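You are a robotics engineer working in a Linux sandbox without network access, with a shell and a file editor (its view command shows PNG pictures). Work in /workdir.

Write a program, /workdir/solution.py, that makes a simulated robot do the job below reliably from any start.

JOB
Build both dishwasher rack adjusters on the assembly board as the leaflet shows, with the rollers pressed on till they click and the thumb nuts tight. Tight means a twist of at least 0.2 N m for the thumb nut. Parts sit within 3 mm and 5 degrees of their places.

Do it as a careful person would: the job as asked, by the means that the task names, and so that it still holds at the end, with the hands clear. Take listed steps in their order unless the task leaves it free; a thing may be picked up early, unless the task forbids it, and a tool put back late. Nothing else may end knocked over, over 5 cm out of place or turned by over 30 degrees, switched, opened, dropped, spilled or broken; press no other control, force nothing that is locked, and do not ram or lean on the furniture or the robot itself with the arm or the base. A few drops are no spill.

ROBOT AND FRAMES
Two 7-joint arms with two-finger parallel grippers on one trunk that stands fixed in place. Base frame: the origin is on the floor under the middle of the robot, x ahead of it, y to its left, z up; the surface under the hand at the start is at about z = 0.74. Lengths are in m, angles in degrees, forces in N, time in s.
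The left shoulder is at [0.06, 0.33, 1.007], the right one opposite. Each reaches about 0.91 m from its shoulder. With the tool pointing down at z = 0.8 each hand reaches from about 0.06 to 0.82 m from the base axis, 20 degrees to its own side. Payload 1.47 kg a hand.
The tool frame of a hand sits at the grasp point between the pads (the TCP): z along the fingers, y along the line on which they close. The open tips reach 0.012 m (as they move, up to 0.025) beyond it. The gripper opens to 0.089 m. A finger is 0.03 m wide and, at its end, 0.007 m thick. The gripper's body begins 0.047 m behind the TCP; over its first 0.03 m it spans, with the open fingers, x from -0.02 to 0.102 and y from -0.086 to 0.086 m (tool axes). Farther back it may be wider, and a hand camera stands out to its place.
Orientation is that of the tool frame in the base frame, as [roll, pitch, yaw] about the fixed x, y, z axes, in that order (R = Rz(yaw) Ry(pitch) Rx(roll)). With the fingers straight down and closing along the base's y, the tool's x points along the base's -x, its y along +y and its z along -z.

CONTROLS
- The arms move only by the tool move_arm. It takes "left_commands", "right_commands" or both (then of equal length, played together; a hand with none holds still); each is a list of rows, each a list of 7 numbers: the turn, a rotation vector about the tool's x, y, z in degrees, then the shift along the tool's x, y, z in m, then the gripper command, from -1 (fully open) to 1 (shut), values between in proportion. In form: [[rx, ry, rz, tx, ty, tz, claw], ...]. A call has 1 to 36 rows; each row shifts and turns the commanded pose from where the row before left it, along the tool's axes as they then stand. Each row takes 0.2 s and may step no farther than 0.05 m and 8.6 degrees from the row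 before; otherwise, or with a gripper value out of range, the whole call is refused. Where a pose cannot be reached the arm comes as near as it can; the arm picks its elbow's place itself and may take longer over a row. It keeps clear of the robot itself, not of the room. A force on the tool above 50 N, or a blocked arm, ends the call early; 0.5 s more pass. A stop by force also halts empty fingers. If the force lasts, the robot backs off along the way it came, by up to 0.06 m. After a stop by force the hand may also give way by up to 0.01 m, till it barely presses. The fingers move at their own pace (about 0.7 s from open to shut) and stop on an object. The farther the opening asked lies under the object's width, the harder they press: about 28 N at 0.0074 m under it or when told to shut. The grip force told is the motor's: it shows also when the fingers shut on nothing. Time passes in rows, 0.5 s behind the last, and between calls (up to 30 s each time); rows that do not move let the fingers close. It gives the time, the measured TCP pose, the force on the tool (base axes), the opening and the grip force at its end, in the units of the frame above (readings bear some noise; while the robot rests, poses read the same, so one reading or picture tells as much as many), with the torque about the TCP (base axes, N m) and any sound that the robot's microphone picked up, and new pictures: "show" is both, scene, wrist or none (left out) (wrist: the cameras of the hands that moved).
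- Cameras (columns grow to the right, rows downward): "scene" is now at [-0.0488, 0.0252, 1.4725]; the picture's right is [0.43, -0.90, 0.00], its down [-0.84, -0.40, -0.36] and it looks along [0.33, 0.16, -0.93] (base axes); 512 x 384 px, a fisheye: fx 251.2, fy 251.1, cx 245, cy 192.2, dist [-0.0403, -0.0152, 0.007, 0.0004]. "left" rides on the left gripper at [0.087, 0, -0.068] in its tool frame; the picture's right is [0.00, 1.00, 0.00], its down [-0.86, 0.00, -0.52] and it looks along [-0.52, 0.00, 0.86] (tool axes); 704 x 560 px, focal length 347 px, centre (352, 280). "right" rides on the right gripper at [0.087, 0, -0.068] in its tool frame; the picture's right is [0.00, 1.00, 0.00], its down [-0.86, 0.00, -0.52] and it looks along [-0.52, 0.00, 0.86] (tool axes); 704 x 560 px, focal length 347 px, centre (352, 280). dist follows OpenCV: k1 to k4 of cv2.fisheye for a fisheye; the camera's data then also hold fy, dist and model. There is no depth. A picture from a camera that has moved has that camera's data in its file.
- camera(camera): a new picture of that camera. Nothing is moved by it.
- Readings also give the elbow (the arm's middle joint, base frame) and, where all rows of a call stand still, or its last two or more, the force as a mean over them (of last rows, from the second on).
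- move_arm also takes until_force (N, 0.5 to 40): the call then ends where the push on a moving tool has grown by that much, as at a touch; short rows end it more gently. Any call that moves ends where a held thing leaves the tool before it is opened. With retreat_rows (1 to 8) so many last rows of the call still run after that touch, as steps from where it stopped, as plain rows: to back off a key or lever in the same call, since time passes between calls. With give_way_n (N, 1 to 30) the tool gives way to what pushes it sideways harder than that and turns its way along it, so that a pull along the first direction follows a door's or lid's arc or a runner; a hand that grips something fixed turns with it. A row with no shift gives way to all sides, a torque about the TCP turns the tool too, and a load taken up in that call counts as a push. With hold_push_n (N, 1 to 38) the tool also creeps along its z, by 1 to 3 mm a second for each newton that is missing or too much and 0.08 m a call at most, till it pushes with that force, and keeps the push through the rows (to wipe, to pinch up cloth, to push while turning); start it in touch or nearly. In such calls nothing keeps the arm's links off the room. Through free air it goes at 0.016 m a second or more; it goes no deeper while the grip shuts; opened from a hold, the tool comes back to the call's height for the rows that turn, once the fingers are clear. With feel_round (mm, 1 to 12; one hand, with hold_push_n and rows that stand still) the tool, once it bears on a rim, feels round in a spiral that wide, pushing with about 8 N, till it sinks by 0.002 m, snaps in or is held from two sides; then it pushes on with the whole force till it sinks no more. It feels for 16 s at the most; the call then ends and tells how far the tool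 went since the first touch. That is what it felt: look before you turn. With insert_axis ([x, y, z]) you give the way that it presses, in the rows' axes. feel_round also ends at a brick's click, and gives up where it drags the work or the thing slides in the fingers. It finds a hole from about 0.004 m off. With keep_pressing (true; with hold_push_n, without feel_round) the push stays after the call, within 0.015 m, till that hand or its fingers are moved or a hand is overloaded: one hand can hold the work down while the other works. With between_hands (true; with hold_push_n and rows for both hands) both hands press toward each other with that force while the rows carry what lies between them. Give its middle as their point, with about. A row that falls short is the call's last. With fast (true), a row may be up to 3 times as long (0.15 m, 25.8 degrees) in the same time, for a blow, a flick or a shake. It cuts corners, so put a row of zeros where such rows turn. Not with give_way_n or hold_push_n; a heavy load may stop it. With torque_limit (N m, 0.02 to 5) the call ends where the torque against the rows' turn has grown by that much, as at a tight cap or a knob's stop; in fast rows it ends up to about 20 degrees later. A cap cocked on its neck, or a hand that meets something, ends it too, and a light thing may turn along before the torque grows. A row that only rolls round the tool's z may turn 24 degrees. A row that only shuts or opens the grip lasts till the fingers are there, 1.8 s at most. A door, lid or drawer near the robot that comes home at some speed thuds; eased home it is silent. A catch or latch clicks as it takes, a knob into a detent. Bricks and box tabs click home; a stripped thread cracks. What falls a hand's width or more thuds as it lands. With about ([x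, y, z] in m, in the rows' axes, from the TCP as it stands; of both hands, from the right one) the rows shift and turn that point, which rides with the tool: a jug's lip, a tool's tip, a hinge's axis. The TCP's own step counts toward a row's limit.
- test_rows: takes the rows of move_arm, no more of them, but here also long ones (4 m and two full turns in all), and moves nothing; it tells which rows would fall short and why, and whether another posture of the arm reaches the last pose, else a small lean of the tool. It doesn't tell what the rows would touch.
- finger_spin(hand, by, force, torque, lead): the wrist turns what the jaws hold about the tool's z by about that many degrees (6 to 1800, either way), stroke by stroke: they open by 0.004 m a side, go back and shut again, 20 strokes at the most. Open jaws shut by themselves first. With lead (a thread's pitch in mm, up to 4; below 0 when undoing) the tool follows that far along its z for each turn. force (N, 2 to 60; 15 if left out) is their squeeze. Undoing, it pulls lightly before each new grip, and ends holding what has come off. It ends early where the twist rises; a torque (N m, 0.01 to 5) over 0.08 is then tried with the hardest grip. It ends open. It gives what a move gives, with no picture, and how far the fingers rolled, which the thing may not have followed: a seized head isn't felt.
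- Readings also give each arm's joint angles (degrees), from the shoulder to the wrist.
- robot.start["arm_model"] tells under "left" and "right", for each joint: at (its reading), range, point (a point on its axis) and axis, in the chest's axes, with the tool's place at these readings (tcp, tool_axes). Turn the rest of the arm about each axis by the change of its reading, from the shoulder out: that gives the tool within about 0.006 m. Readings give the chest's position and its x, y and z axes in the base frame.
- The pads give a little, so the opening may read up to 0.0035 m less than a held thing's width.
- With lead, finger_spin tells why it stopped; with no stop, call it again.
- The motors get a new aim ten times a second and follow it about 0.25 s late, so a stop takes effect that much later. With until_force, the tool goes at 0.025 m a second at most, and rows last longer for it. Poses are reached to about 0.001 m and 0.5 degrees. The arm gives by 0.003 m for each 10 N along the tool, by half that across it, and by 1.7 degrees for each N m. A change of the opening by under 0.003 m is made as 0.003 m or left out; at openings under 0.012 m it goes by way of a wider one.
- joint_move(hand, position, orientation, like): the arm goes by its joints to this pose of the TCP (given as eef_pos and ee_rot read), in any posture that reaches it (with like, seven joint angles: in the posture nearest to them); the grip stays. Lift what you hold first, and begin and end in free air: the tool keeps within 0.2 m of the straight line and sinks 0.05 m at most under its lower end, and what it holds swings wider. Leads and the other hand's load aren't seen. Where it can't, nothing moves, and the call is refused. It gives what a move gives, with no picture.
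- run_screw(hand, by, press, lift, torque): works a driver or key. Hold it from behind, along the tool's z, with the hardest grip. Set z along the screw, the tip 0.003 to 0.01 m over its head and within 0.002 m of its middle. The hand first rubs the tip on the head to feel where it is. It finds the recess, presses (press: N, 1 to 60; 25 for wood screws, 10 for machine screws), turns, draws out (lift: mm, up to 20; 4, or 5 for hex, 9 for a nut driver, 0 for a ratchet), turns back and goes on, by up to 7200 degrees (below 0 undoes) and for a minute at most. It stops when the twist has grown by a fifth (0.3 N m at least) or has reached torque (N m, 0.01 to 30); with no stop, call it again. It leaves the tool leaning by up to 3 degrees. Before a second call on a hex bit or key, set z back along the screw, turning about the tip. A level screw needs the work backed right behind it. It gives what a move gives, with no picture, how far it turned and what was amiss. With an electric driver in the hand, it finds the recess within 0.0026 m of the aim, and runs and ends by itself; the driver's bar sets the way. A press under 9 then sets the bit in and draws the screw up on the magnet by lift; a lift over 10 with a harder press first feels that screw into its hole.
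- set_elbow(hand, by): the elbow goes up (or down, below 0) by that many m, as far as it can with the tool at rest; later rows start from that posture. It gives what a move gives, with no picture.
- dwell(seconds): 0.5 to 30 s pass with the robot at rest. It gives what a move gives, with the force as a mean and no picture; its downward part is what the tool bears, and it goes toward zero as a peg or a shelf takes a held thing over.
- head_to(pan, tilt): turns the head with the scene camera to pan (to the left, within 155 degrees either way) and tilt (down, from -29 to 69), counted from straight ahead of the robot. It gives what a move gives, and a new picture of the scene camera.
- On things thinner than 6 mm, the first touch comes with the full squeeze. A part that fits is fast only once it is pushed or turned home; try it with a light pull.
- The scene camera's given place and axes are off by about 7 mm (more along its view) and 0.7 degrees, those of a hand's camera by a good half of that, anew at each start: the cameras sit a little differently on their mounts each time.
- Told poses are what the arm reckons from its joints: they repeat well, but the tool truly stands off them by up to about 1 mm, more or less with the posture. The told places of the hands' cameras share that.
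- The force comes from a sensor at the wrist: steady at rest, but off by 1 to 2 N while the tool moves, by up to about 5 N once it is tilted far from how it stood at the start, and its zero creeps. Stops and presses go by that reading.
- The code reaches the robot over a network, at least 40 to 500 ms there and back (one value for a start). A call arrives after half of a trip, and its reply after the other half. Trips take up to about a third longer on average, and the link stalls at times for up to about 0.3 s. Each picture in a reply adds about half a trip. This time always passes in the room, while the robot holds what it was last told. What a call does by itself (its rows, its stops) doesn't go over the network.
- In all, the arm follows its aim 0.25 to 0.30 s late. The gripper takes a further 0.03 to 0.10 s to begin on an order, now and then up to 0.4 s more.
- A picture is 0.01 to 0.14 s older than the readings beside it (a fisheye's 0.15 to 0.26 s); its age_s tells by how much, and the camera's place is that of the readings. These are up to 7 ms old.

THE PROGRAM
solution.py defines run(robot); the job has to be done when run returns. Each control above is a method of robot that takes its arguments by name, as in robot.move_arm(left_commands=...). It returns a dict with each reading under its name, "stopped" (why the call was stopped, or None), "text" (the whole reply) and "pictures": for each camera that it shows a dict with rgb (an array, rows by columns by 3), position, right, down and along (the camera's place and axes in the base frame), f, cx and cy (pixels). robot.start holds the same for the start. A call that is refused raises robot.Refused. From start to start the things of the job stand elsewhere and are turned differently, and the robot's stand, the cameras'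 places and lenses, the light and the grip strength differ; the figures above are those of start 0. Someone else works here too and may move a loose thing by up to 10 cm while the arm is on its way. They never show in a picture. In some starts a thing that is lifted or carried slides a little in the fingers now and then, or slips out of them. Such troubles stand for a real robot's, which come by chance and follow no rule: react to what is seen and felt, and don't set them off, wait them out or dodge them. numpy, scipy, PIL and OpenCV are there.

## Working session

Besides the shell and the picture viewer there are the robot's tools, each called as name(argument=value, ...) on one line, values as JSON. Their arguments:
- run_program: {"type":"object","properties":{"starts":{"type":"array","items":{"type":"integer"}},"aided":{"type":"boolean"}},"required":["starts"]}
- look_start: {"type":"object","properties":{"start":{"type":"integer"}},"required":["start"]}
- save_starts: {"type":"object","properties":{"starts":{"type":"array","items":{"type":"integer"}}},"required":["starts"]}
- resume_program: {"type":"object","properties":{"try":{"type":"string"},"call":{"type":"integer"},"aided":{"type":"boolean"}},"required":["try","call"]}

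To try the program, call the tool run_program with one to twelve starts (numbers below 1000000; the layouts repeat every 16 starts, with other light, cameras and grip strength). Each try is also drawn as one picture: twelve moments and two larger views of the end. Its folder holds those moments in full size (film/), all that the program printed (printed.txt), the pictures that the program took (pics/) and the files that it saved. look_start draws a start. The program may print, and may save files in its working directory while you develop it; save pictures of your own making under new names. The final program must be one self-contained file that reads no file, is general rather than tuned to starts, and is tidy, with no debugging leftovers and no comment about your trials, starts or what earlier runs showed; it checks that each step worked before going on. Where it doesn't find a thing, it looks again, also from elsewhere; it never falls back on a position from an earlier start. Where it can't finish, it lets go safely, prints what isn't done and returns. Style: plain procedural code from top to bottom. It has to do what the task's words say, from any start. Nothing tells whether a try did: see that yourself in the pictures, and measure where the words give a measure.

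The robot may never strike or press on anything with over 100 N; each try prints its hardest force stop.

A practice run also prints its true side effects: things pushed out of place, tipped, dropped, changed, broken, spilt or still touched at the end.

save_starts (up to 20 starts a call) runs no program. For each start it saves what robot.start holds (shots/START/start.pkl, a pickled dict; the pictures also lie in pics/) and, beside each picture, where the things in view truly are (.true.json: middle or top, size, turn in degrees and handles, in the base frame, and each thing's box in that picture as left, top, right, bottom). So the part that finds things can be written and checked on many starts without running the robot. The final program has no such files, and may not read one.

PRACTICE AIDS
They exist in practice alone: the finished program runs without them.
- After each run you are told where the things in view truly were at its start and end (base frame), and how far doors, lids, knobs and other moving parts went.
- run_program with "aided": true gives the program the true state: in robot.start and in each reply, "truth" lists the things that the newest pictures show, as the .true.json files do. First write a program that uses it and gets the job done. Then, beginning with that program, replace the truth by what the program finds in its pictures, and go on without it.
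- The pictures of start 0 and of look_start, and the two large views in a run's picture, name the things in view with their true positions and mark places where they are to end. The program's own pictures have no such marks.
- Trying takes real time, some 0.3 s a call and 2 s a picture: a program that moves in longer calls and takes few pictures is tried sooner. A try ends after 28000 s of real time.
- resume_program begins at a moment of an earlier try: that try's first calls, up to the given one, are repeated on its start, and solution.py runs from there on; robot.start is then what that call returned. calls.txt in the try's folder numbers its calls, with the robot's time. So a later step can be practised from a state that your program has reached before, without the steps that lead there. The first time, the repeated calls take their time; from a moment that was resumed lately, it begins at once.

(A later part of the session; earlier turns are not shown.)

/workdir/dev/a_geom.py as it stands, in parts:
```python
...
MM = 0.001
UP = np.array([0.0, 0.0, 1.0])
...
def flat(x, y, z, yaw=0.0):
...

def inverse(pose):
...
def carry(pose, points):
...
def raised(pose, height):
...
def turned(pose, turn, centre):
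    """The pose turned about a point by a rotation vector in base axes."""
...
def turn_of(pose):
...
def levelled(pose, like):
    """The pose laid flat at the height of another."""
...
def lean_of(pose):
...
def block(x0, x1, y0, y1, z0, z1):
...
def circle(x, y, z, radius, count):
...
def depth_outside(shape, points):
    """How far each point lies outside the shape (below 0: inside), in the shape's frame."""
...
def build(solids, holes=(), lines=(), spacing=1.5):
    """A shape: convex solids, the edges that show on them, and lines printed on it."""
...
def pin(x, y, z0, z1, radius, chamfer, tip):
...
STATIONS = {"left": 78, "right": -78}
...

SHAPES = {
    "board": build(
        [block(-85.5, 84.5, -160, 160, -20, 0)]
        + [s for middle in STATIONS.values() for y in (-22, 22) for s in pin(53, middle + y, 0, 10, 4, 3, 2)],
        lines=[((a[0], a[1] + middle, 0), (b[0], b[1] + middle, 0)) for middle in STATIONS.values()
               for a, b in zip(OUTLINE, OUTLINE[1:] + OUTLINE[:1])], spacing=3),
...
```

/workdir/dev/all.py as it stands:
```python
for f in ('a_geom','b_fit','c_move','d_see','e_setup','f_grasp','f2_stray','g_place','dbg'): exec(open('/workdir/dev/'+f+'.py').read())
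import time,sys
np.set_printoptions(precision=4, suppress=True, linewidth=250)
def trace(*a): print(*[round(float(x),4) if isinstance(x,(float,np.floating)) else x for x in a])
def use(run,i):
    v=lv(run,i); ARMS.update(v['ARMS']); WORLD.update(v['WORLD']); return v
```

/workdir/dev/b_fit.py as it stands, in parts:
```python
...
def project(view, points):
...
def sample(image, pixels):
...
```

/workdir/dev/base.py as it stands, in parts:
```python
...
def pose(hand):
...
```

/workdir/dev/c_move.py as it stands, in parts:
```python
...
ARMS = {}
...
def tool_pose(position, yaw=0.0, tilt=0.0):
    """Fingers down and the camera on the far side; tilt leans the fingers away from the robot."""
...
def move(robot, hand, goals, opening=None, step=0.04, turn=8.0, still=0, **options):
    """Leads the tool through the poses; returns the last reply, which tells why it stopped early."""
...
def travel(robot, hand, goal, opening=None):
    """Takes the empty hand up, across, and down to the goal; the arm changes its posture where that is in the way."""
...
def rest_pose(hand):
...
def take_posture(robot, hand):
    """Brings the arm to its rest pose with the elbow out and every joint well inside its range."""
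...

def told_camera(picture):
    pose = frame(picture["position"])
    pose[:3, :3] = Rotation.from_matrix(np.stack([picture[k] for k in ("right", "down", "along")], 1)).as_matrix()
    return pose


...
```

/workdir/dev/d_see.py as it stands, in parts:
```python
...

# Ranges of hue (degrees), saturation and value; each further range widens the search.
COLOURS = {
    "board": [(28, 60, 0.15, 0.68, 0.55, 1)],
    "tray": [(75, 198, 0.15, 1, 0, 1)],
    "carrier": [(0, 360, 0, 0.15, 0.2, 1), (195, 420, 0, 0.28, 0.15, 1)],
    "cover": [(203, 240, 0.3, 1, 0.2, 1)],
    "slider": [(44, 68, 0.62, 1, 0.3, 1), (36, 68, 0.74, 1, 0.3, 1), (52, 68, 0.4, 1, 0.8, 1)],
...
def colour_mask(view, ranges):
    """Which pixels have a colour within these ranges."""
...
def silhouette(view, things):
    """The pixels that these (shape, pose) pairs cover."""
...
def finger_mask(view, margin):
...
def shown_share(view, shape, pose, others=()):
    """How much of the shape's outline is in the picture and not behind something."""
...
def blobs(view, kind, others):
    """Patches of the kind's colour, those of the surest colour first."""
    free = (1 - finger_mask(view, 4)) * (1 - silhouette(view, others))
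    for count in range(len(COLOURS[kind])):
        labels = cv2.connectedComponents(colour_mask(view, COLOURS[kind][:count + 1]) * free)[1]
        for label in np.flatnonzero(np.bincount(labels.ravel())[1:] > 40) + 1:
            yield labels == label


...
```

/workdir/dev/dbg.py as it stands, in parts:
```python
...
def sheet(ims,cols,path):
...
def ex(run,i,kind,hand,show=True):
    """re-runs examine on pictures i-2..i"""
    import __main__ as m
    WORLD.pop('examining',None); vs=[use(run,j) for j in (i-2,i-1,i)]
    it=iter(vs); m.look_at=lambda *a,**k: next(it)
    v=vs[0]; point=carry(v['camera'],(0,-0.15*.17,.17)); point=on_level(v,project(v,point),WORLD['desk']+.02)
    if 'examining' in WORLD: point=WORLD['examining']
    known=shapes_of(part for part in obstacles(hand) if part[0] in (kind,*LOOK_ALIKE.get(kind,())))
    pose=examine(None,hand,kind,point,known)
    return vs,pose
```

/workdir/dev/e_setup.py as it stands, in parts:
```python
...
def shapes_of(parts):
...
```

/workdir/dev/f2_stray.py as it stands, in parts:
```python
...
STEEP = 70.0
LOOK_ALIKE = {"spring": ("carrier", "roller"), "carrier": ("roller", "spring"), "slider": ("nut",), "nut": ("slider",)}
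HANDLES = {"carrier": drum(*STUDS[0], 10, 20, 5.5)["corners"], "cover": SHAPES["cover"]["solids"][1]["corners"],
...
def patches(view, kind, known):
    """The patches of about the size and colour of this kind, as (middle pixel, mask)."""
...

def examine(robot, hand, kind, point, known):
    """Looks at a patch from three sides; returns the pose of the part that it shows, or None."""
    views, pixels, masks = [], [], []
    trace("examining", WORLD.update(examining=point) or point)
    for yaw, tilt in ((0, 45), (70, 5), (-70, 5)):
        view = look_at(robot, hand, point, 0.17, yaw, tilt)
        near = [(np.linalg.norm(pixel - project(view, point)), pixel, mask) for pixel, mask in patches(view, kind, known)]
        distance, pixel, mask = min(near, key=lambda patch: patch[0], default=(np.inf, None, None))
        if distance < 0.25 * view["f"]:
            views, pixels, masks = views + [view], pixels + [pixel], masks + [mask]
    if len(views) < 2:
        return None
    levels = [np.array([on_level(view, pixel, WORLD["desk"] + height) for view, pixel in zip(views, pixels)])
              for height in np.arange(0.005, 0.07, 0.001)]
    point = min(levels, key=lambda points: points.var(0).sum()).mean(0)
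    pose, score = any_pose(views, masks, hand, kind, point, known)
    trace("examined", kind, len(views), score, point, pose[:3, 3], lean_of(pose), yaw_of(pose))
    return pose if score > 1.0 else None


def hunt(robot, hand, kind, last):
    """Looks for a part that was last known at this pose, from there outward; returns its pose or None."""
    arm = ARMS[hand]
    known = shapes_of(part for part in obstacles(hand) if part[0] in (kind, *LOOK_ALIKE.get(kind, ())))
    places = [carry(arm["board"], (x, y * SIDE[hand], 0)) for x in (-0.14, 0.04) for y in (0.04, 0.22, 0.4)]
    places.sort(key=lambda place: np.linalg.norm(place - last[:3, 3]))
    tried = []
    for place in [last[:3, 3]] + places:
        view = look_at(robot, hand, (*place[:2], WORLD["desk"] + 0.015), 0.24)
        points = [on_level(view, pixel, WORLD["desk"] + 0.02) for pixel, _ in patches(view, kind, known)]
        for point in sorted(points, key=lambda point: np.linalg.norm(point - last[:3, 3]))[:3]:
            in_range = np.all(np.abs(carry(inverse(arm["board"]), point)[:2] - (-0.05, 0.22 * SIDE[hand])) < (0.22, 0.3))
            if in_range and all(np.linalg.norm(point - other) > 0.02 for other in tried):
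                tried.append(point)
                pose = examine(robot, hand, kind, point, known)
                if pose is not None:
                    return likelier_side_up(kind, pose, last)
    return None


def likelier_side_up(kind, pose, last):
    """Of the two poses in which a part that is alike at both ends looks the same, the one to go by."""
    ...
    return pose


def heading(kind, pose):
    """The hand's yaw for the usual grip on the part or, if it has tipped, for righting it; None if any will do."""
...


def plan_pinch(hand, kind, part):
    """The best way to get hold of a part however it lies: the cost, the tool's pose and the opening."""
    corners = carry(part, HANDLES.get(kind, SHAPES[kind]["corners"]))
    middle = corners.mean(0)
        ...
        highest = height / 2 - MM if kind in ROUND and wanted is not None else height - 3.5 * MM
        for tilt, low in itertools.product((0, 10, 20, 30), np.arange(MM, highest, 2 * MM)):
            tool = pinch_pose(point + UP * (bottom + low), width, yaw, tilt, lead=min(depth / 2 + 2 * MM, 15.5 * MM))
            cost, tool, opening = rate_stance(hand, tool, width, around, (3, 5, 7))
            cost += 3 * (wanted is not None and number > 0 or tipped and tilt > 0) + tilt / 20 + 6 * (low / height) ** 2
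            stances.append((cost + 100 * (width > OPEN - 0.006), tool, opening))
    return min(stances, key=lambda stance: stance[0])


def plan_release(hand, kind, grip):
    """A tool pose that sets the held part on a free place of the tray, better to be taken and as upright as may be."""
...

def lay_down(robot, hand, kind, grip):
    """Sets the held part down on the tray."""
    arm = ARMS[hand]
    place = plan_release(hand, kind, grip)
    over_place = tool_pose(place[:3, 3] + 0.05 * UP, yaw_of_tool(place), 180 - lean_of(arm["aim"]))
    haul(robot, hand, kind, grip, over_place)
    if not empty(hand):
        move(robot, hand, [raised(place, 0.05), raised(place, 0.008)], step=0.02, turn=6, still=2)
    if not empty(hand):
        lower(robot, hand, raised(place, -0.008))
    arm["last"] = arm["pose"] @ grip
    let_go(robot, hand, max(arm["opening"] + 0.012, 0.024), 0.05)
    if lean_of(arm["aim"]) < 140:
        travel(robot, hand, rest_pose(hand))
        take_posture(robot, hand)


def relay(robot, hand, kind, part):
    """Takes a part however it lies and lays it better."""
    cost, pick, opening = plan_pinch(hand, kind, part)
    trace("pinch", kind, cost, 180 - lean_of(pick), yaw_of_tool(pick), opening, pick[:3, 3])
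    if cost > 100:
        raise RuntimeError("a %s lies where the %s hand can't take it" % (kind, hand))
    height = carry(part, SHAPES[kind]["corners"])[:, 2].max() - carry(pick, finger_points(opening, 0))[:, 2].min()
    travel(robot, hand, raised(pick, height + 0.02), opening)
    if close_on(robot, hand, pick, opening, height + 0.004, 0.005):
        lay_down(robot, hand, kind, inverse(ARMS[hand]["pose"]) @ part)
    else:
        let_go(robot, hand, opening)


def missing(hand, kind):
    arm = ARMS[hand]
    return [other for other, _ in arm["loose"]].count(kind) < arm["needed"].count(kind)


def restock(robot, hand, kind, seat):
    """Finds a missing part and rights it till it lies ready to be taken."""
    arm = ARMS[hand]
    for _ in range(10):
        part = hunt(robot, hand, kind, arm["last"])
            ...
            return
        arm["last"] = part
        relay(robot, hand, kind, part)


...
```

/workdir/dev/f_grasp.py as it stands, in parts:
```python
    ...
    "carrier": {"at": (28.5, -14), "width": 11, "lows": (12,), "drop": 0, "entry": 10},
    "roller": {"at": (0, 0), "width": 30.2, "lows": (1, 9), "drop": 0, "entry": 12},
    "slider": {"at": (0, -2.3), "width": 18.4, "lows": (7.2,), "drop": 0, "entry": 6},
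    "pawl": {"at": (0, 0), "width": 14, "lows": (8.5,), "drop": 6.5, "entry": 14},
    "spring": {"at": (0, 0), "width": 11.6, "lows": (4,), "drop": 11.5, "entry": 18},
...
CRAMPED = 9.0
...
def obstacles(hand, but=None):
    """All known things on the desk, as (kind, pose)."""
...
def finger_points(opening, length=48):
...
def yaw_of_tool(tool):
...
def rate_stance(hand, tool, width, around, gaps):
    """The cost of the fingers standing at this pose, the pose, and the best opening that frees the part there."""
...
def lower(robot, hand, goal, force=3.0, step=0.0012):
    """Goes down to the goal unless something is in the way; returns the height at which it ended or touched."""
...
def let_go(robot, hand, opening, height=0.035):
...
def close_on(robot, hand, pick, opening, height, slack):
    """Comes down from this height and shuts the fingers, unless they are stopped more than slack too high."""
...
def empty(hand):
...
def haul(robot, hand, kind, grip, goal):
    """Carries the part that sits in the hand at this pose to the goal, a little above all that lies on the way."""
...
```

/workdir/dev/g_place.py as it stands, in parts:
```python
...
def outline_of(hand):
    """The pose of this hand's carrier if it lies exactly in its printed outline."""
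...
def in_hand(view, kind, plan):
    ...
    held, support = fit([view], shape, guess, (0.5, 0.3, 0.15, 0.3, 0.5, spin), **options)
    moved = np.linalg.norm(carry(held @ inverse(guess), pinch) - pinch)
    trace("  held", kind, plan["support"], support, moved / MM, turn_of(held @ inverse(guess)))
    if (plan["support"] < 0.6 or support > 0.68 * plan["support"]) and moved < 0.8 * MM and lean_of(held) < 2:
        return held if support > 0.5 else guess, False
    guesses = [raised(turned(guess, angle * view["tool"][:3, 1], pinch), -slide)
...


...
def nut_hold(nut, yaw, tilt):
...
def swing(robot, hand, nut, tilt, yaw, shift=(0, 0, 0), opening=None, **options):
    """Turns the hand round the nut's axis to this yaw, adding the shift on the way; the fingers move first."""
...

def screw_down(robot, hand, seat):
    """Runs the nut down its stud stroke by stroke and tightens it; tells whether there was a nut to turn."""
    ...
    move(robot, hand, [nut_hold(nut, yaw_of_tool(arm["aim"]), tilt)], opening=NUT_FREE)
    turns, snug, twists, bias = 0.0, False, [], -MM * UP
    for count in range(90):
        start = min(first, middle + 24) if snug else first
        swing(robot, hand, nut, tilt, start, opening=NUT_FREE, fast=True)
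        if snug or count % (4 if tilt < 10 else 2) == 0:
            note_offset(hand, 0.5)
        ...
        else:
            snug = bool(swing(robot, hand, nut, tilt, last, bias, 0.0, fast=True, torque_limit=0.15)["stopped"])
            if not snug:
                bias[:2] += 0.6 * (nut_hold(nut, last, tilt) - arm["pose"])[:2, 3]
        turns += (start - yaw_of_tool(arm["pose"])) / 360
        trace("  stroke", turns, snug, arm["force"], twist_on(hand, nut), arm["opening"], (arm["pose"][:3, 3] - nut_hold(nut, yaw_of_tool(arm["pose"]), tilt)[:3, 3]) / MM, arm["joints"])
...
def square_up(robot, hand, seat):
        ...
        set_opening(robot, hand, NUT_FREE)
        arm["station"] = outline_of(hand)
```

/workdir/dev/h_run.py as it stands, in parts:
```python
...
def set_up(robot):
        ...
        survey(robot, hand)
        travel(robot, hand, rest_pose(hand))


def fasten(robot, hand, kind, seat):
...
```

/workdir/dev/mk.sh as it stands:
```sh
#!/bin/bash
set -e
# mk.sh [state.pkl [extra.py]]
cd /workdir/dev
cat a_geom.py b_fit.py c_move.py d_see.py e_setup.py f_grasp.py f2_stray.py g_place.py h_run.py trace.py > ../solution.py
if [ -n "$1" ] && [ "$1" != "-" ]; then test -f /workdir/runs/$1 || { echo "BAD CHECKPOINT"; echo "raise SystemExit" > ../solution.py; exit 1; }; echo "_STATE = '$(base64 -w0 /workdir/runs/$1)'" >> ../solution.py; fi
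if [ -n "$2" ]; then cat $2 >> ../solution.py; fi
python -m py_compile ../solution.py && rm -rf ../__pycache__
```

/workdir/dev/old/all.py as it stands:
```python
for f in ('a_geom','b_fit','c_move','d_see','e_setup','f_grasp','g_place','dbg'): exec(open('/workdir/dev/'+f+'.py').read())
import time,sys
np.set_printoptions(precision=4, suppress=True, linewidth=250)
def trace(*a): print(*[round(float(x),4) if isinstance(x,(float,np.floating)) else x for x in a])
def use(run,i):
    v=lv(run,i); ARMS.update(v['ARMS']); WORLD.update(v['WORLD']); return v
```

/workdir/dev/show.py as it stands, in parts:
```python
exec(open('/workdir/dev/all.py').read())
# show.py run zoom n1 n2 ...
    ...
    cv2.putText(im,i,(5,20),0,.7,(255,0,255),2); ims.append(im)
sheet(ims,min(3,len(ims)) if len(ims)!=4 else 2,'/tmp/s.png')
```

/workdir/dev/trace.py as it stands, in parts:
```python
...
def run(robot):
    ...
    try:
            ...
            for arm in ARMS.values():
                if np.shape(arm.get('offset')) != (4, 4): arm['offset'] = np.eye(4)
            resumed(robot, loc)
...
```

```bash
cd /workdir/dev; cat > /tmp/a.py <<'E'
exec(open('/workdir/dev/all.py').read())
ims=[]
for run,i,kind,hand in (('023_start1',64,'spring','right'),('023_start9',43,'spring','left'),('023_start9',61,'spring','left'),('023_start9',172,'button','right'),('023_start12',61,'spring','right'),('023_start9',130,'nut','right')):
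    v=use(run,i); im=v['rgb'][:,:,::-1].copy()
    known=shapes_of(part for part in obstacles(hand) if part[0] in (kind,*LOOK_ALIKE.get(kind,())))
    for px,m in patches(v,kind,known):
        cs=cv2.findContours(m.astype(np.uint8),cv2.RETR_EXTERNAL,cv2.CHAIN_APPROX_NONE)[0]; cv2.drawContours(im,cs,-1,(255,0,255),1)
    im=cv2.resize(im,(587,420),interpolation=cv2.INTER_AREA); cv2.putText(im,f'{run} {i} {kind}',(5,20),0,.7,(255,0,255),2); ims.append(im)
sheet(ims,3,'/tmp/s.png')
E
python /tmp/a.py
```

```text
(no output)
```

View /tmp/s.png

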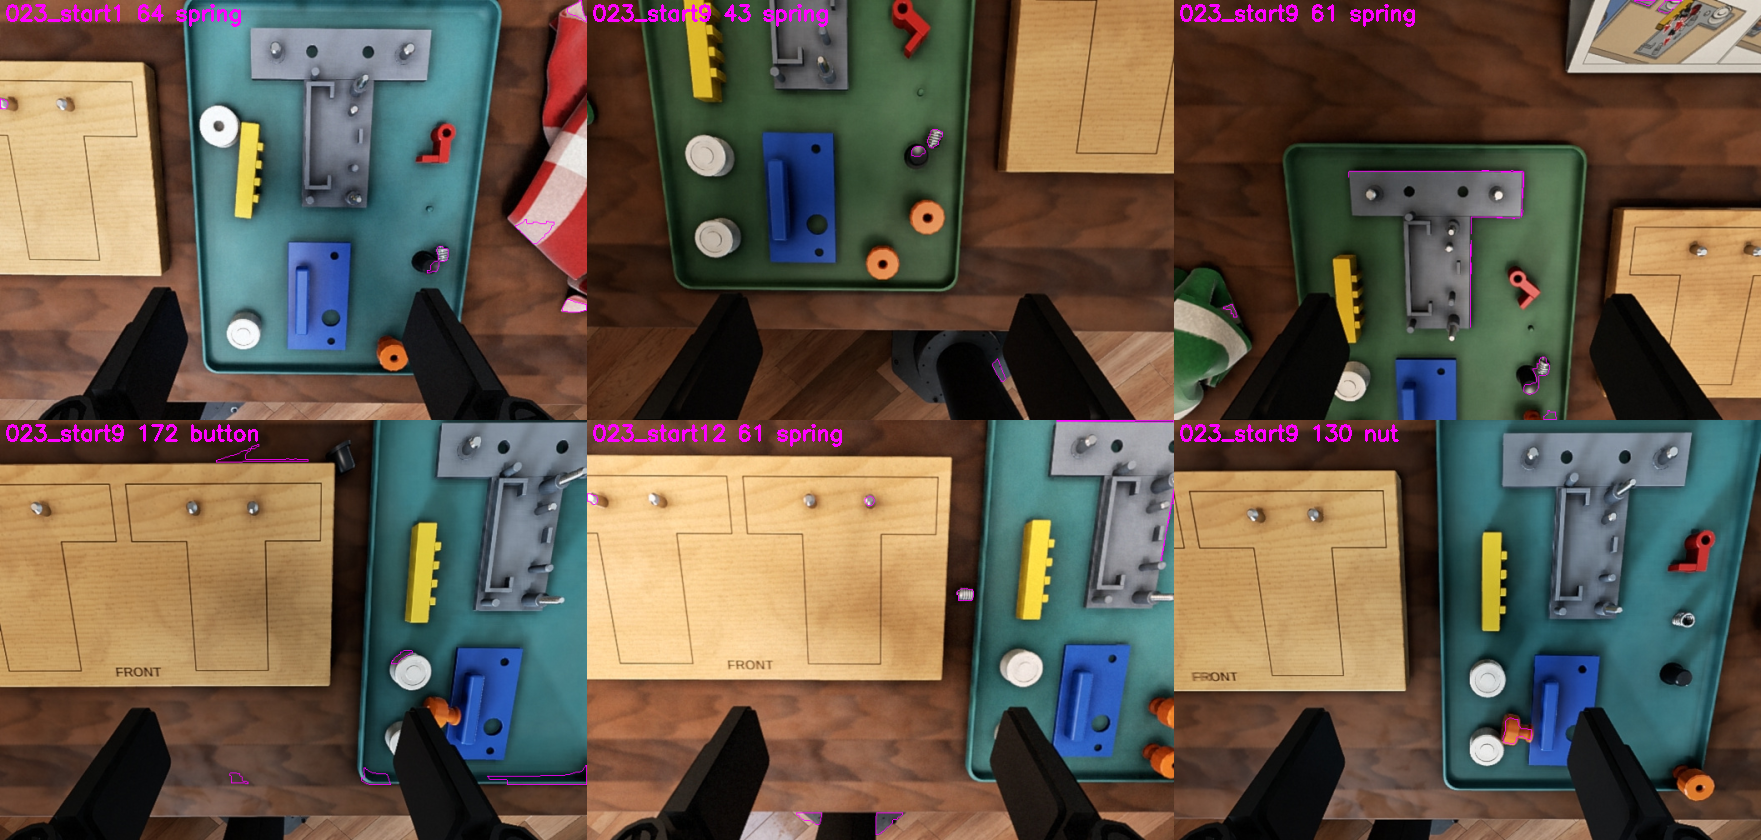

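```bash
cd /workdir/dev; cat > /tmp/a.py <<'E'
exec(open('/workdir/dev/all.py').read())
# bore test on examined rollers
def ratio(view,pose,z):
    v=view['hsv'][...,2]
    inner=carry(pose,np.vstack([circle(0,0,z,r,8)[0] for r in (0,1.5,2.5)])); outer=carry(pose,circle(0,0,z,8,12)[0])
    f=lambda p: np.median(sample(v,project(view,p)[None]))
    return round(float(f(inner)/f(outer)),2)
for run,i,p in (('023_start1',61,(0.7654,-0.3060,0.7605)),('023_start6',28,(0.5992,0.4112,0.7602)),('023_start12',34,(0.7314,0.2008,0.7565)),('023_start15',44,(0.6262,0.4554,0.7613)),('024_start25',39,(0.6769,-0.2959,0.7605))):
    print(run,[ratio(use(run,j),flat(*p),-1.2) for j in (i-2,i-1,i)])
print([ratio(use('024_start20',j),flat(0.6757,-0.2986,0.7461),15.6) for j in (41,42,43)])
# button colours
for run,i,pt in (('023_start9',172,(344,458-420)),):
    v=use(run,i); x,y=[int(c*704/587) for c in pt]
    print(np.percentile(v['hsv'][y-9:y+9,x-7:x+7].reshape(-1,3),[10,50,90],axis=0).round(2))
    print(np.percentile(v['hsv'][y-20:y-8,x-60:x-25].reshape(-1,3),[10,50,90],axis=0).round(2))
import glob
for name in [r.split('/')[-1] for r in sorted(glob.glob('/workdir/runs/024_*'))]:
    w=use(name,20); o=[]
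    for hand,pics in (('left',range(8,12)),('right',range(16,20))):
        px=[]
        for i in pics:
            v=lv(name,i)
            for k,p in ARMS[hand]['loose']:
                if k=='button' and shown_share(v,SHAPES[k],p)>0.8:
                    m=cv2.erode(silhouette(v,[(SHAPES[k],p)]),np.ones((3,3),np.uint8))>0; px.append(v['hsv'][m])
        if px: o.append(np.percentile(np.vstack(px),[10,50,90],axis=0).T.round(2).astype(float).round(2).tolist())
    print(name,o)
E
python /tmp/a.py
```

```text
023_start1 [0.4, 0.16, 0.05]
023_start6 [1.0, 1.03, 1.0]
023_start12 [1.0, 1.03, 1.0]
023_start15 [1.0, 1.0, 1.0]
024_start25 [1.0, 1.03, 1.03]
[1.0, 1.0, 1.02]
[[ 22.24   0.02   0.11]
 [210.49   0.13   0.16]
 [264.85   0.24   0.37]]
[[17.02  0.58  0.17]
 [19.69  0.61  0.18]
 [21.38  0.64  0.19]]
024_start16 [[[77.77, 200.77, 330.86], [0.03, 0.05, 0.21], [0.08, 0.26, 0.7]], [[187.59, 215.41, 280.09], [0.05, 0.19, 0.59], [0.03, 0.09, 0.2]]]
024_start17 [[[31.58, 57.36, 111.11], [0.05, 0.13, 0.47], [0.02, 0.17, 0.53]], [[180.68, 207.62, 228.0], [0.09, 0.28, 0.64], [0.03, 0.1, 0.19]]]
024_start18 [[[12.2, 80.4, 243.23], [0.03, 0.09, 0.34], [0.06, 0.23, 0.61]], [[177.96, 196.66, 210.34], [0.11, 0.3, 0.58], [0.03, 0.12, 0.23]]]
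024_start20 [[[20.88, 40.24, 82.7], [0.08, 0.15, 0.35], [0.08, 0.27, 0.69]], [[44.75, 181.29, 274.48], [0.02, 0.13, 0.46], [0.04, 0.1, 0.22]]]
024_start21 [[[26.6, 48.99, 109.34], [0.09, 0.14, 0.45], [0.02, 0.17, 0.51]], [[50.46, 162.33, 219.99], [0.01, 0.17, 0.55], [0.01, 0.04, 0.12]]]
024_start22 [[[10.53, 38.96, 79.72], [0.07, 0.13, 0.39], [0.06, 0.18, 0.46]], [[59.9, 194.21, 274.91], [0.02, 0.12, 0.41], [0.06, 0.12, 0.25]]]
024_start23 [[[152.06, 214.11, 238.22], [0.07, 0.13, 0.38], [0.05, 0.22, 0.64]], [[201.19, 218.38, 228.06], [0.22, 0.4, 0.71], [0.03, 0.08, 0.18]]]
024_start24 [[[146.86, 213.95, 262.61], [0.03, 0.13, 0.45], [0.03, 0.28, 0.65]], [[200.33, 210.71, 217.98], [0.23, 0.43, 0.7], [0.07, 0.18, 0.34]]]
024_start25 [[[28.09, 52.98, 95.15], [0.05, 0.1, 0.45], [0.04, 0.26, 0.72]], [[24.98, 70.45, 178.18], [0.08, 0.15, 0.44], [0.02, 0.07, 0.2]]]
024_start26 [[[8.7, 58.18, 343.05], [0.04, 0.1, 0.4], [0.03, 0.18, 0.55]], [[173.45, 207.73, 240.41], [0.05, 0.23, 0.55], [0.03, 0.1, 0.18]]]
024_start27 [[[19.68, 35.75, 81.31], [0.1, 0.15, 0.44], [0.05, 0.26, 0.75]], [[44.92, 152.59, 191.2], [0.05, 0.14, 0.46], [0.04, 0.11, 0.21]]]
024_start28 [[[37.33, 55.52, 103.58], [0.09, 0.14, 0.37], [0.07, 0.27, 0.71]], [[125.4, 181.63, 218.94], [0.04, 0.2, 0.56], [0.03, 0.1, 0.21]]]
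```

```bash
cd /workdir/dev; cat > sub.py <<'E'
def sub(f,a,b,n=1):
    s=open(f).read(); assert s.count(a)>=1,(f,a); open(f,'w').write(s.replace(a,b) if n==0 else s.replace(a,b,n))
E
python - <<'E'
from sub import sub
sub('d_see.py','''    """Patches of the kind's colour, those of the surest colour first."""
    free = (1 - finger_mask(view, 4)) * (1 - silhouette(view, others))
    for count in range(len(COLOURS[kind])):
        labels = cv2.connectedComponents(colour_mask(view, COLOURS[kind][:count + 1]) * free)[1]
''','''    """Patches of the kind's colour: first by each of its ranges alone, then by more and more of them together."""
    free = (1 - finger_mask(view, 4)) * (1 - silhouette(view, others))
    ranges = COLOURS[kind]
    for chosen in [[one] for one in ranges] + [ranges[:count + 1] for count in range(1, len(ranges))]:
        labels = cv2.connectedComponents(colour_mask(view, chosen) * free)[1]
''')
sub('d_see.py','# Ranges of hue (degrees), saturation and value; each further range widens the search.','# Ranges of hue (degrees), saturation and value.')
sub('f_grasp.py','''"lows": (8.5,), "drop": 6.5, "entry": 14}''','''"lows": (6.5,), "drop": 8.5, "entry": 14}''')
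sub('f_grasp.py','''"lows": (1, 9), "drop": 0, "entry": 12}''','''"lows": (1, 9), "drop": 1.5, "entry": 12}''')
sub('g_place.py','''    moved = np.linalg.norm(carry(held @ inverse(guess), pinch) - pinch)
    trace("  held", kind, plan["support"], support, moved / MM, turn_of(held @ inverse(guess)))
    if (plan["support"] < 0.6 or support > 0.68 * plan["support"]) and moved < 0.8 * MM and lean_of(held) < 2:
''','''    moved = np.linalg.norm((carry(held @ inverse(guess), pinch) - pinch) * (0.5, 0.5, 1))
    trace("  held", kind, plan["support"], support, moved / MM, turn_of(held @ inverse(guess)))
    if (plan["support"] < 0.6 or support > 0.68 * plan["support"]) and moved < 0.8 * MM and lean_of(held) < 2:
''')
sub('g_place.py','''    turns, snug, twists, bias = 0.0, False, [], -MM * UP
''','''    turns, snug, twists = 0.0, False, []
''')
sub('g_place.py','''        if snug or count % (4 if tilt < 10 else 2) == 0:''','''        if snug or count % 2 == 0:''')
sub('g_place.py','''            snug = bool(swing(robot, hand, nut, tilt, last, bias, 0.0, fast=True, torque_limit=0.15)["stopped"])
            if not snug:
                bias[:2] += 0.6 * (nut_hold(nut, last, tilt) - arm["pose"])[:2, 3]
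''','''            shift = homeward(hand, nut) - MM * UP
            snug = bool(swing(robot, hand, nut, tilt, last, shift, 0.0, fast=True, torque_limit=0.15)["stopped"])
''')
sub('g_place.py','''def screw_down(''','''def homeward(hand, nut):
    """A small shift that leans the strokes against any creeping of the loose board."""
    arm = ARMS[hand]
    back = (arm["home"] @ inverse(arm["board"]) @ nut - nut)[:3, 3]
    return back / max(1.0, np.linalg.norm(back) / (2.5 * MM))


def screw_down(''')
sub('h_run.py','''        arm["station"] = outline_of(hand)
        find_tray''','''        arm["station"], arm["home"] = outline_of(hand), arm["board"]
        find_tray''')
sub('trace.py',"                if np.shape(arm.get('offset'))","                arm.setdefault('home', arm['board'])\n                if np.shape(arm.get('offset'))")
# strays
sub('f2_stray.py','''LOOK_ALIKE = {"spring": ("carrier", "roller"), "carrier": ("roller", "spring"), "slider": ("nut",), "nut": ("slider",)}''',
'''LOOK_ALIKE = {"spring": ("carrier", "roller", "button"), "carrier": ("roller", "spring"), "button": ("carrier",),
              "slider": ("nut",), "nut": ("slider",)}''')
sub('f2_stray.py','''    return pose if score > 1.0 else None
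''','''    return right_side_up(views, kind, pose) if score > 1.0 else None
''')
sub('f2_stray.py','''                    return likelier_side_up(kind, pose, last)
''','''                    return pose
''')
s=open('f2_stray.py').read()
a=s.index('def likelier_side_up'); b=s.index('def heading')
s=s[:a]+s[b:]
a=s.index('def examine')
s=s[:a]+'''def bore_shows(views, roller):
    """Whether the roller's upper end, as the pose has it, shows the dark bore of its underside."""
    shades = [[np.median(sample(view["hsv"][..., 2], project(view, carry(roller, circle(0, 0, 15.6, radius, 12)[0]))[None]))
               for radius in (2, 8)]
              for view in views if roller[:3, 2] @ (view["camera"] - roller)[:3, 3] > 0.05]
    return any(inner < 0.5 * outer for inner, outer in shades)


def right_side_up(views, kind, pose):
    """Of the two poses in which a part with like outlines at both ends fits the pictures, the one to go by."""
    if kind not in ("slider", "spring", "roller"):
        return pose
    poses = [pose, turned(pose, 180 * pose[:3, 1], carry(pose, SHAPES[kind]["middle"]))]
    return max(poses, key=lambda pose: pose[:3, 2] @ (0.3, 0, 1) + 0.5 * pose[0, 0] * (kind == "slider")
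               - 3 * (kind == "roller" and bore_shows(views, pose)))


'''+s[a:]
open('f2_stray.py','w').write(s)
sub('f2_stray.py','''    known = shapes_of(part for part in obstacles(hand) if part[0] in (kind, *LOOK_ALIKE.get(kind, ())))
''','''    known = shapes_of(part for part in obstacles(hand) if part[0] in (kind, *LOOK_ALIKE.get(kind, ())))
    known.append((SHAPES["board pins"], arm["board"]))
''')
sub('a_geom.py','''    "board": build(
        [block(-85.5, 84.5, -160, 160, -20, 0)]
        + [s for middle in STATIONS.values() for y in (-22, 22) for s in pin(53, middle + y, 0, 10, 4, 3, 2)],
''','''    "board pins": build(BOARD_PINS),
    "board": build(
        [block(-85.5, 84.5, -160, 160, -20, 0)] + BOARD_PINS,
''')
sub('a_geom.py','''
SHAPES = {''','''BOARD_PINS = [s for middle in STATIONS.values() for y in (-22, 22) for s in pin(53, middle + y, 0, 10, 4, 3, 2)]

SHAPES = {''')
sub('dbg.py',"    pose=examine(None","    known.append((SHAPES['board pins'],ARMS[hand]['board']))\n    pose=examine(None")
E
cat > /tmp/a.py <<'E'
exec(open('/workdir/dev/all.py').read())
_t=trace
def trace(*a):
    if 'candidate' not in a[0] and a[0]!='examining': _t(*a)
for run,i,kind,hand in (('023_start1',67,'spring','right'),('023_start9',46,'spring','left'),('023_start1',61,'roller','right'),('023_start6',24,'roller','left'),('023_start6',28,'roller','left'),('023_start10',26,'slider','right'),('023_start15',38,'button','left'),('023_start12',40,'button','left')):
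    t=time.time(); vs,pose=ex(run,i,kind,hand); print('  ->',run,None if pose is None else (lean_of(pose).round(1),pose[:3,3]),round(time.time()-t,1))
E
python /tmp/a.py
```

```text
examined spring 3 1.4534 [ 0.6608 -0.4983  0.7512] [ 0.6665 -0.497   0.7498] 90.2416 -177.0072
  -> 023_start1 (np.float64(89.8), array([ 0.6551, -0.4985,  0.7497])) 3.7
examined spring 3 1.4699 [0.6296 0.228  0.7522] [0.6349 0.2266 0.7492] 82.6466 141.8402
  -> 023_start9 (np.float64(97.4), array([0.6242, 0.2305, 0.7506])) 3.6
examined roller 3 1.8169 [ 0.765  -0.3058  0.7552] [ 0.7654 -0.306   0.7605] 179.8903 -143.4864
  -> 023_start1 (np.float64(179.9), array([ 0.7654, -0.306 ,  0.7605])) 4.2
examined roller 3 1.3128 [0.6903 0.1908 0.7594] [0.6917 0.1822 0.7547] 84.8647 139.6888
  -> 023_start6 (np.float64(84.9), array([0.6917, 0.1822, 0.7547])) 4.5
examined roller 3 1.9213 [0.5989 0.411  0.7544] [0.5992 0.4112 0.7602] 179.9852 2.81
  -> 023_start6 (np.float64(0.0), array([0.5992, 0.4112, 0.7434])) 4.4
examined slider 3 1.624 [0.6907 0.0525 0.768 ] [0.6907 0.0454 0.7689] 90.4403 15.8007
  -> 023_start10 (np.float64(90.4), array([0.6907, 0.0454, 0.7689])) 6.3
examined button 3 1.0358 [0.6317 0.2559 0.7455] [0.6318 0.2557 0.7399] 2.3697 -128.792
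  -> 023_start15 (np.float64(2.4), array([0.6318, 0.2557, 0.7399])) 4.2
examined button 3 1.3 [0.6272 0.2352 0.7496] [0.6286 0.2291 0.7549] 100.295 67.1893
  -> 023_start12 (np.float64(100.3), array([0.6286, 0.2291, 0.7549])) 4.2
```

```bash
cd /workdir/dev; python - <<'E'
from sub import sub
sub('f2_stray.py','''def plan_pinch(hand, kind, part):
    """The best way to get hold of a part however it lies: the cost, the tool's pose and the opening."""
''','''def plan_pinch(hand, kind, part, failed=()):
    """The best way to get hold of a part however it lies, unlike those that failed: cost, tool pose and opening."""
''')
sub('f2_stray.py','''itertools.product((0, 10, 20, 30), np.arange(MM, highest, 2 * MM)):''','''itertools.product((0, 10, 20, 30, 40), np.arange(MM, highest, 2 * MM)):''')
sub('f2_stray.py','''            stances.append((cost + 100 * (width''','''            cost += 4 * sum(np.linalg.norm(turn_of(tool @ inverse(other))) < 25 for other in failed)
            stances.append((cost + 100 * (width''')
sub('f2_stray.py','''            cost, tool, opening = rate_stance(hand, tool, width, around, (3, 5, 7))''','''            cost, tool, opening = rate_stance(hand, tool, width, around, (2, 4, 7))''')
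s=open('f2_stray.py').read()
a=s.index('def lay_down'); b=s.index('def missing')
s=s[:a]+'''def lay_down(robot, hand, kind, grip):
    """Sets the held part down on the tray; tells whether it stayed in the fingers till there."""
    arm = ARMS[hand]
    place = plan_release(hand, kind, grip)
    over_place = tool_pose(place[:3, 3] + 0.05 * UP, yaw_of_tool(place), 180 - lean_of(arm["aim"]))
    haul(robot, hand, kind, grip, over_place)
    if not empty(hand):
        move(robot, hand, [raised(place, 0.05), raised(place, 0.008)], step=0.02, turn=6, still=2)
    kept = not empty(hand)
    if kept:
        lower(robot, hand, raised(place, -0.008))
    arm["last"] = arm["pose"] @ grip
    let_go(robot, hand, max(arm["opening"] + 0.012, 0.024), 0.05)
    if lean_of(arm["aim"]) < 140:
        go_home(robot, hand)
    return kept


def relay(robot, hand, kind, part, failed):
    """Takes a part however it lies and lays it better; a hold that doesn't work is added to the failed ones."""
    cost, pick, opening = plan_pinch(hand, kind, part, failed)
    trace("pinch", kind, cost, 180 - lean_of(pick), yaw_of_tool(pick), opening, pick[:3, 3])
    if cost > 100:
        raise RuntimeError("a %s lies where the %s hand can't take it" % (kind, hand))
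    ARMS[hand]["last"] = part
    height = carry(part, SHAPES[kind]["corners"])[:, 2].max() - carry(pick, finger_points(opening, 0))[:, 2].min()
    travel(robot, hand, raised(pick, height + 0.02), opening)
    if not close_on(robot, hand, pick, opening, height + 0.004, 0.004):
        let_go(robot, hand, opening)
    elif lay_down(robot, hand, kind, inverse(ARMS[hand]["pose"]) @ part):
        return
    failed.append(pick)


def make_room(robot, hand, kind, part):
    """Lays the loose parts that crowd this one somewhere else."""
    arm, corners = ARMS[hand], carry(part, SHAPES[kind]["corners"])
    for other, pose in arm["loose"]:
        if depth_outside(SHAPES[other], carry(inverse(pose), corners)).min() < 0.012:
            trace("## make room", other)
            rest_of_them = [loose for loose in arm["loose"] if loose[1] is not pose]
            arm["loose"] = rest_of_them + [(kind, part)]
            relay(robot, hand, other, pose, [])
            arm["loose"] = rest_of_them + [(other, levelled(arm["last"], arm["tray"]))]


'''+s[b:]
open('f2_stray.py','w').write(s)
sub('f2_stray.py','''    arm = ARMS[hand]
    for _ in range(10):
        part = hunt''','''    arm, failed = ARMS[hand], []
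    for _ in range(12):
        part = hunt''')
sub('f2_stray.py','''        arm["last"] = part
        relay(robot, hand, kind, part)
''','''        if plan_pinch(hand, kind, part, failed)[0] > CRAMPED:
            make_room(robot, hand, kind, part)
        relay(robot, hand, kind, part, failed)
''')
sub('c_move.py','''def told_camera(''','''def go_home(robot, hand):
    travel(robot, hand, rest_pose(hand))
    take_posture(robot, hand)


def told_camera(''')
sub('h_run.py','''        travel(robot, hand, rest_pose(hand))
        take_posture(robot, hand)
''','''        go_home(robot, hand)
''')
E
grep -n "steep\|STEEP" f2_stray.py; ./mk.sh - xdrop.py; cat > /tmp/a.py <<'E'
exec(open('/workdir/dev/all.py').read())
for run,i,kind,hand in (('023_start9',133,'nut','right'),('023_start1',67,'spring','right'),('023_start12',64,'spring','right')):
    _t=trace; trace=lambda *a:None
    vs,pose=ex(run,i,kind,hand); trace=_t
    failed=[]
    for k in range(4):
        t=time.time(); c,p,o=plan_pinch(hand,kind,pose,failed); failed.append(p); trace(kind,c,180-lean_of(p),yaw_of_tool(p),o,carry(p,finger_points(o,0))[:,2].min(),time.time()-t)
E
python /tmp/a.py
```

```text
5:STEEP = 70.0
169:    if abs(grip[1, 2]) < 0.6 and -35 < upright and (upright < STEEP + 35 or tilt < 6):
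170:        tilt = np.clip(upright, 0, STEEP)
171:    steep = tilt > 40
175:    for yaw in (0,) if steep else range(-105, 106, 15):
182:            cost = (after / 70) ** 2 + ((x + 0.07) / 0.15) ** 2 + (y / (0.04 if steep else 0.15)) ** 2
nut 6.9483 30.0 -10.7733 0.0178 0.7558 0.1848
nut 7.5552 40.0 79.2267 0.0395 0.7567 0.2094
nut 10.9483 30.0 -10.7733 0.0178 0.7558 0.2671
nut 11.5552 40.0 79.2267 0.0395 0.7567 0.27
spring 19.5376 0.0 -82.1852 0.0245 0.7452 0.0886
spring 23.5376 0.0 -82.1852 0.0245 0.7452 0.1094
spring 25.8242 30.0 -82.1852 0.0245 0.7472 0.0791
spring 27.5376 0.0 -82.1852 0.0245 0.7452 0.0982
spring 18.2625 30.0 -92.6919 0.0155 0.7435 0.0788
spring 18.8613 0.0 -2.6919 0.0188 0.7415 0.0848
spring 19.5748 0.0 -92.6919 0.0155 0.7415 0.0931
spring 20.4152 30.0 -2.6919 0.0148 0.7415 0.0855
```

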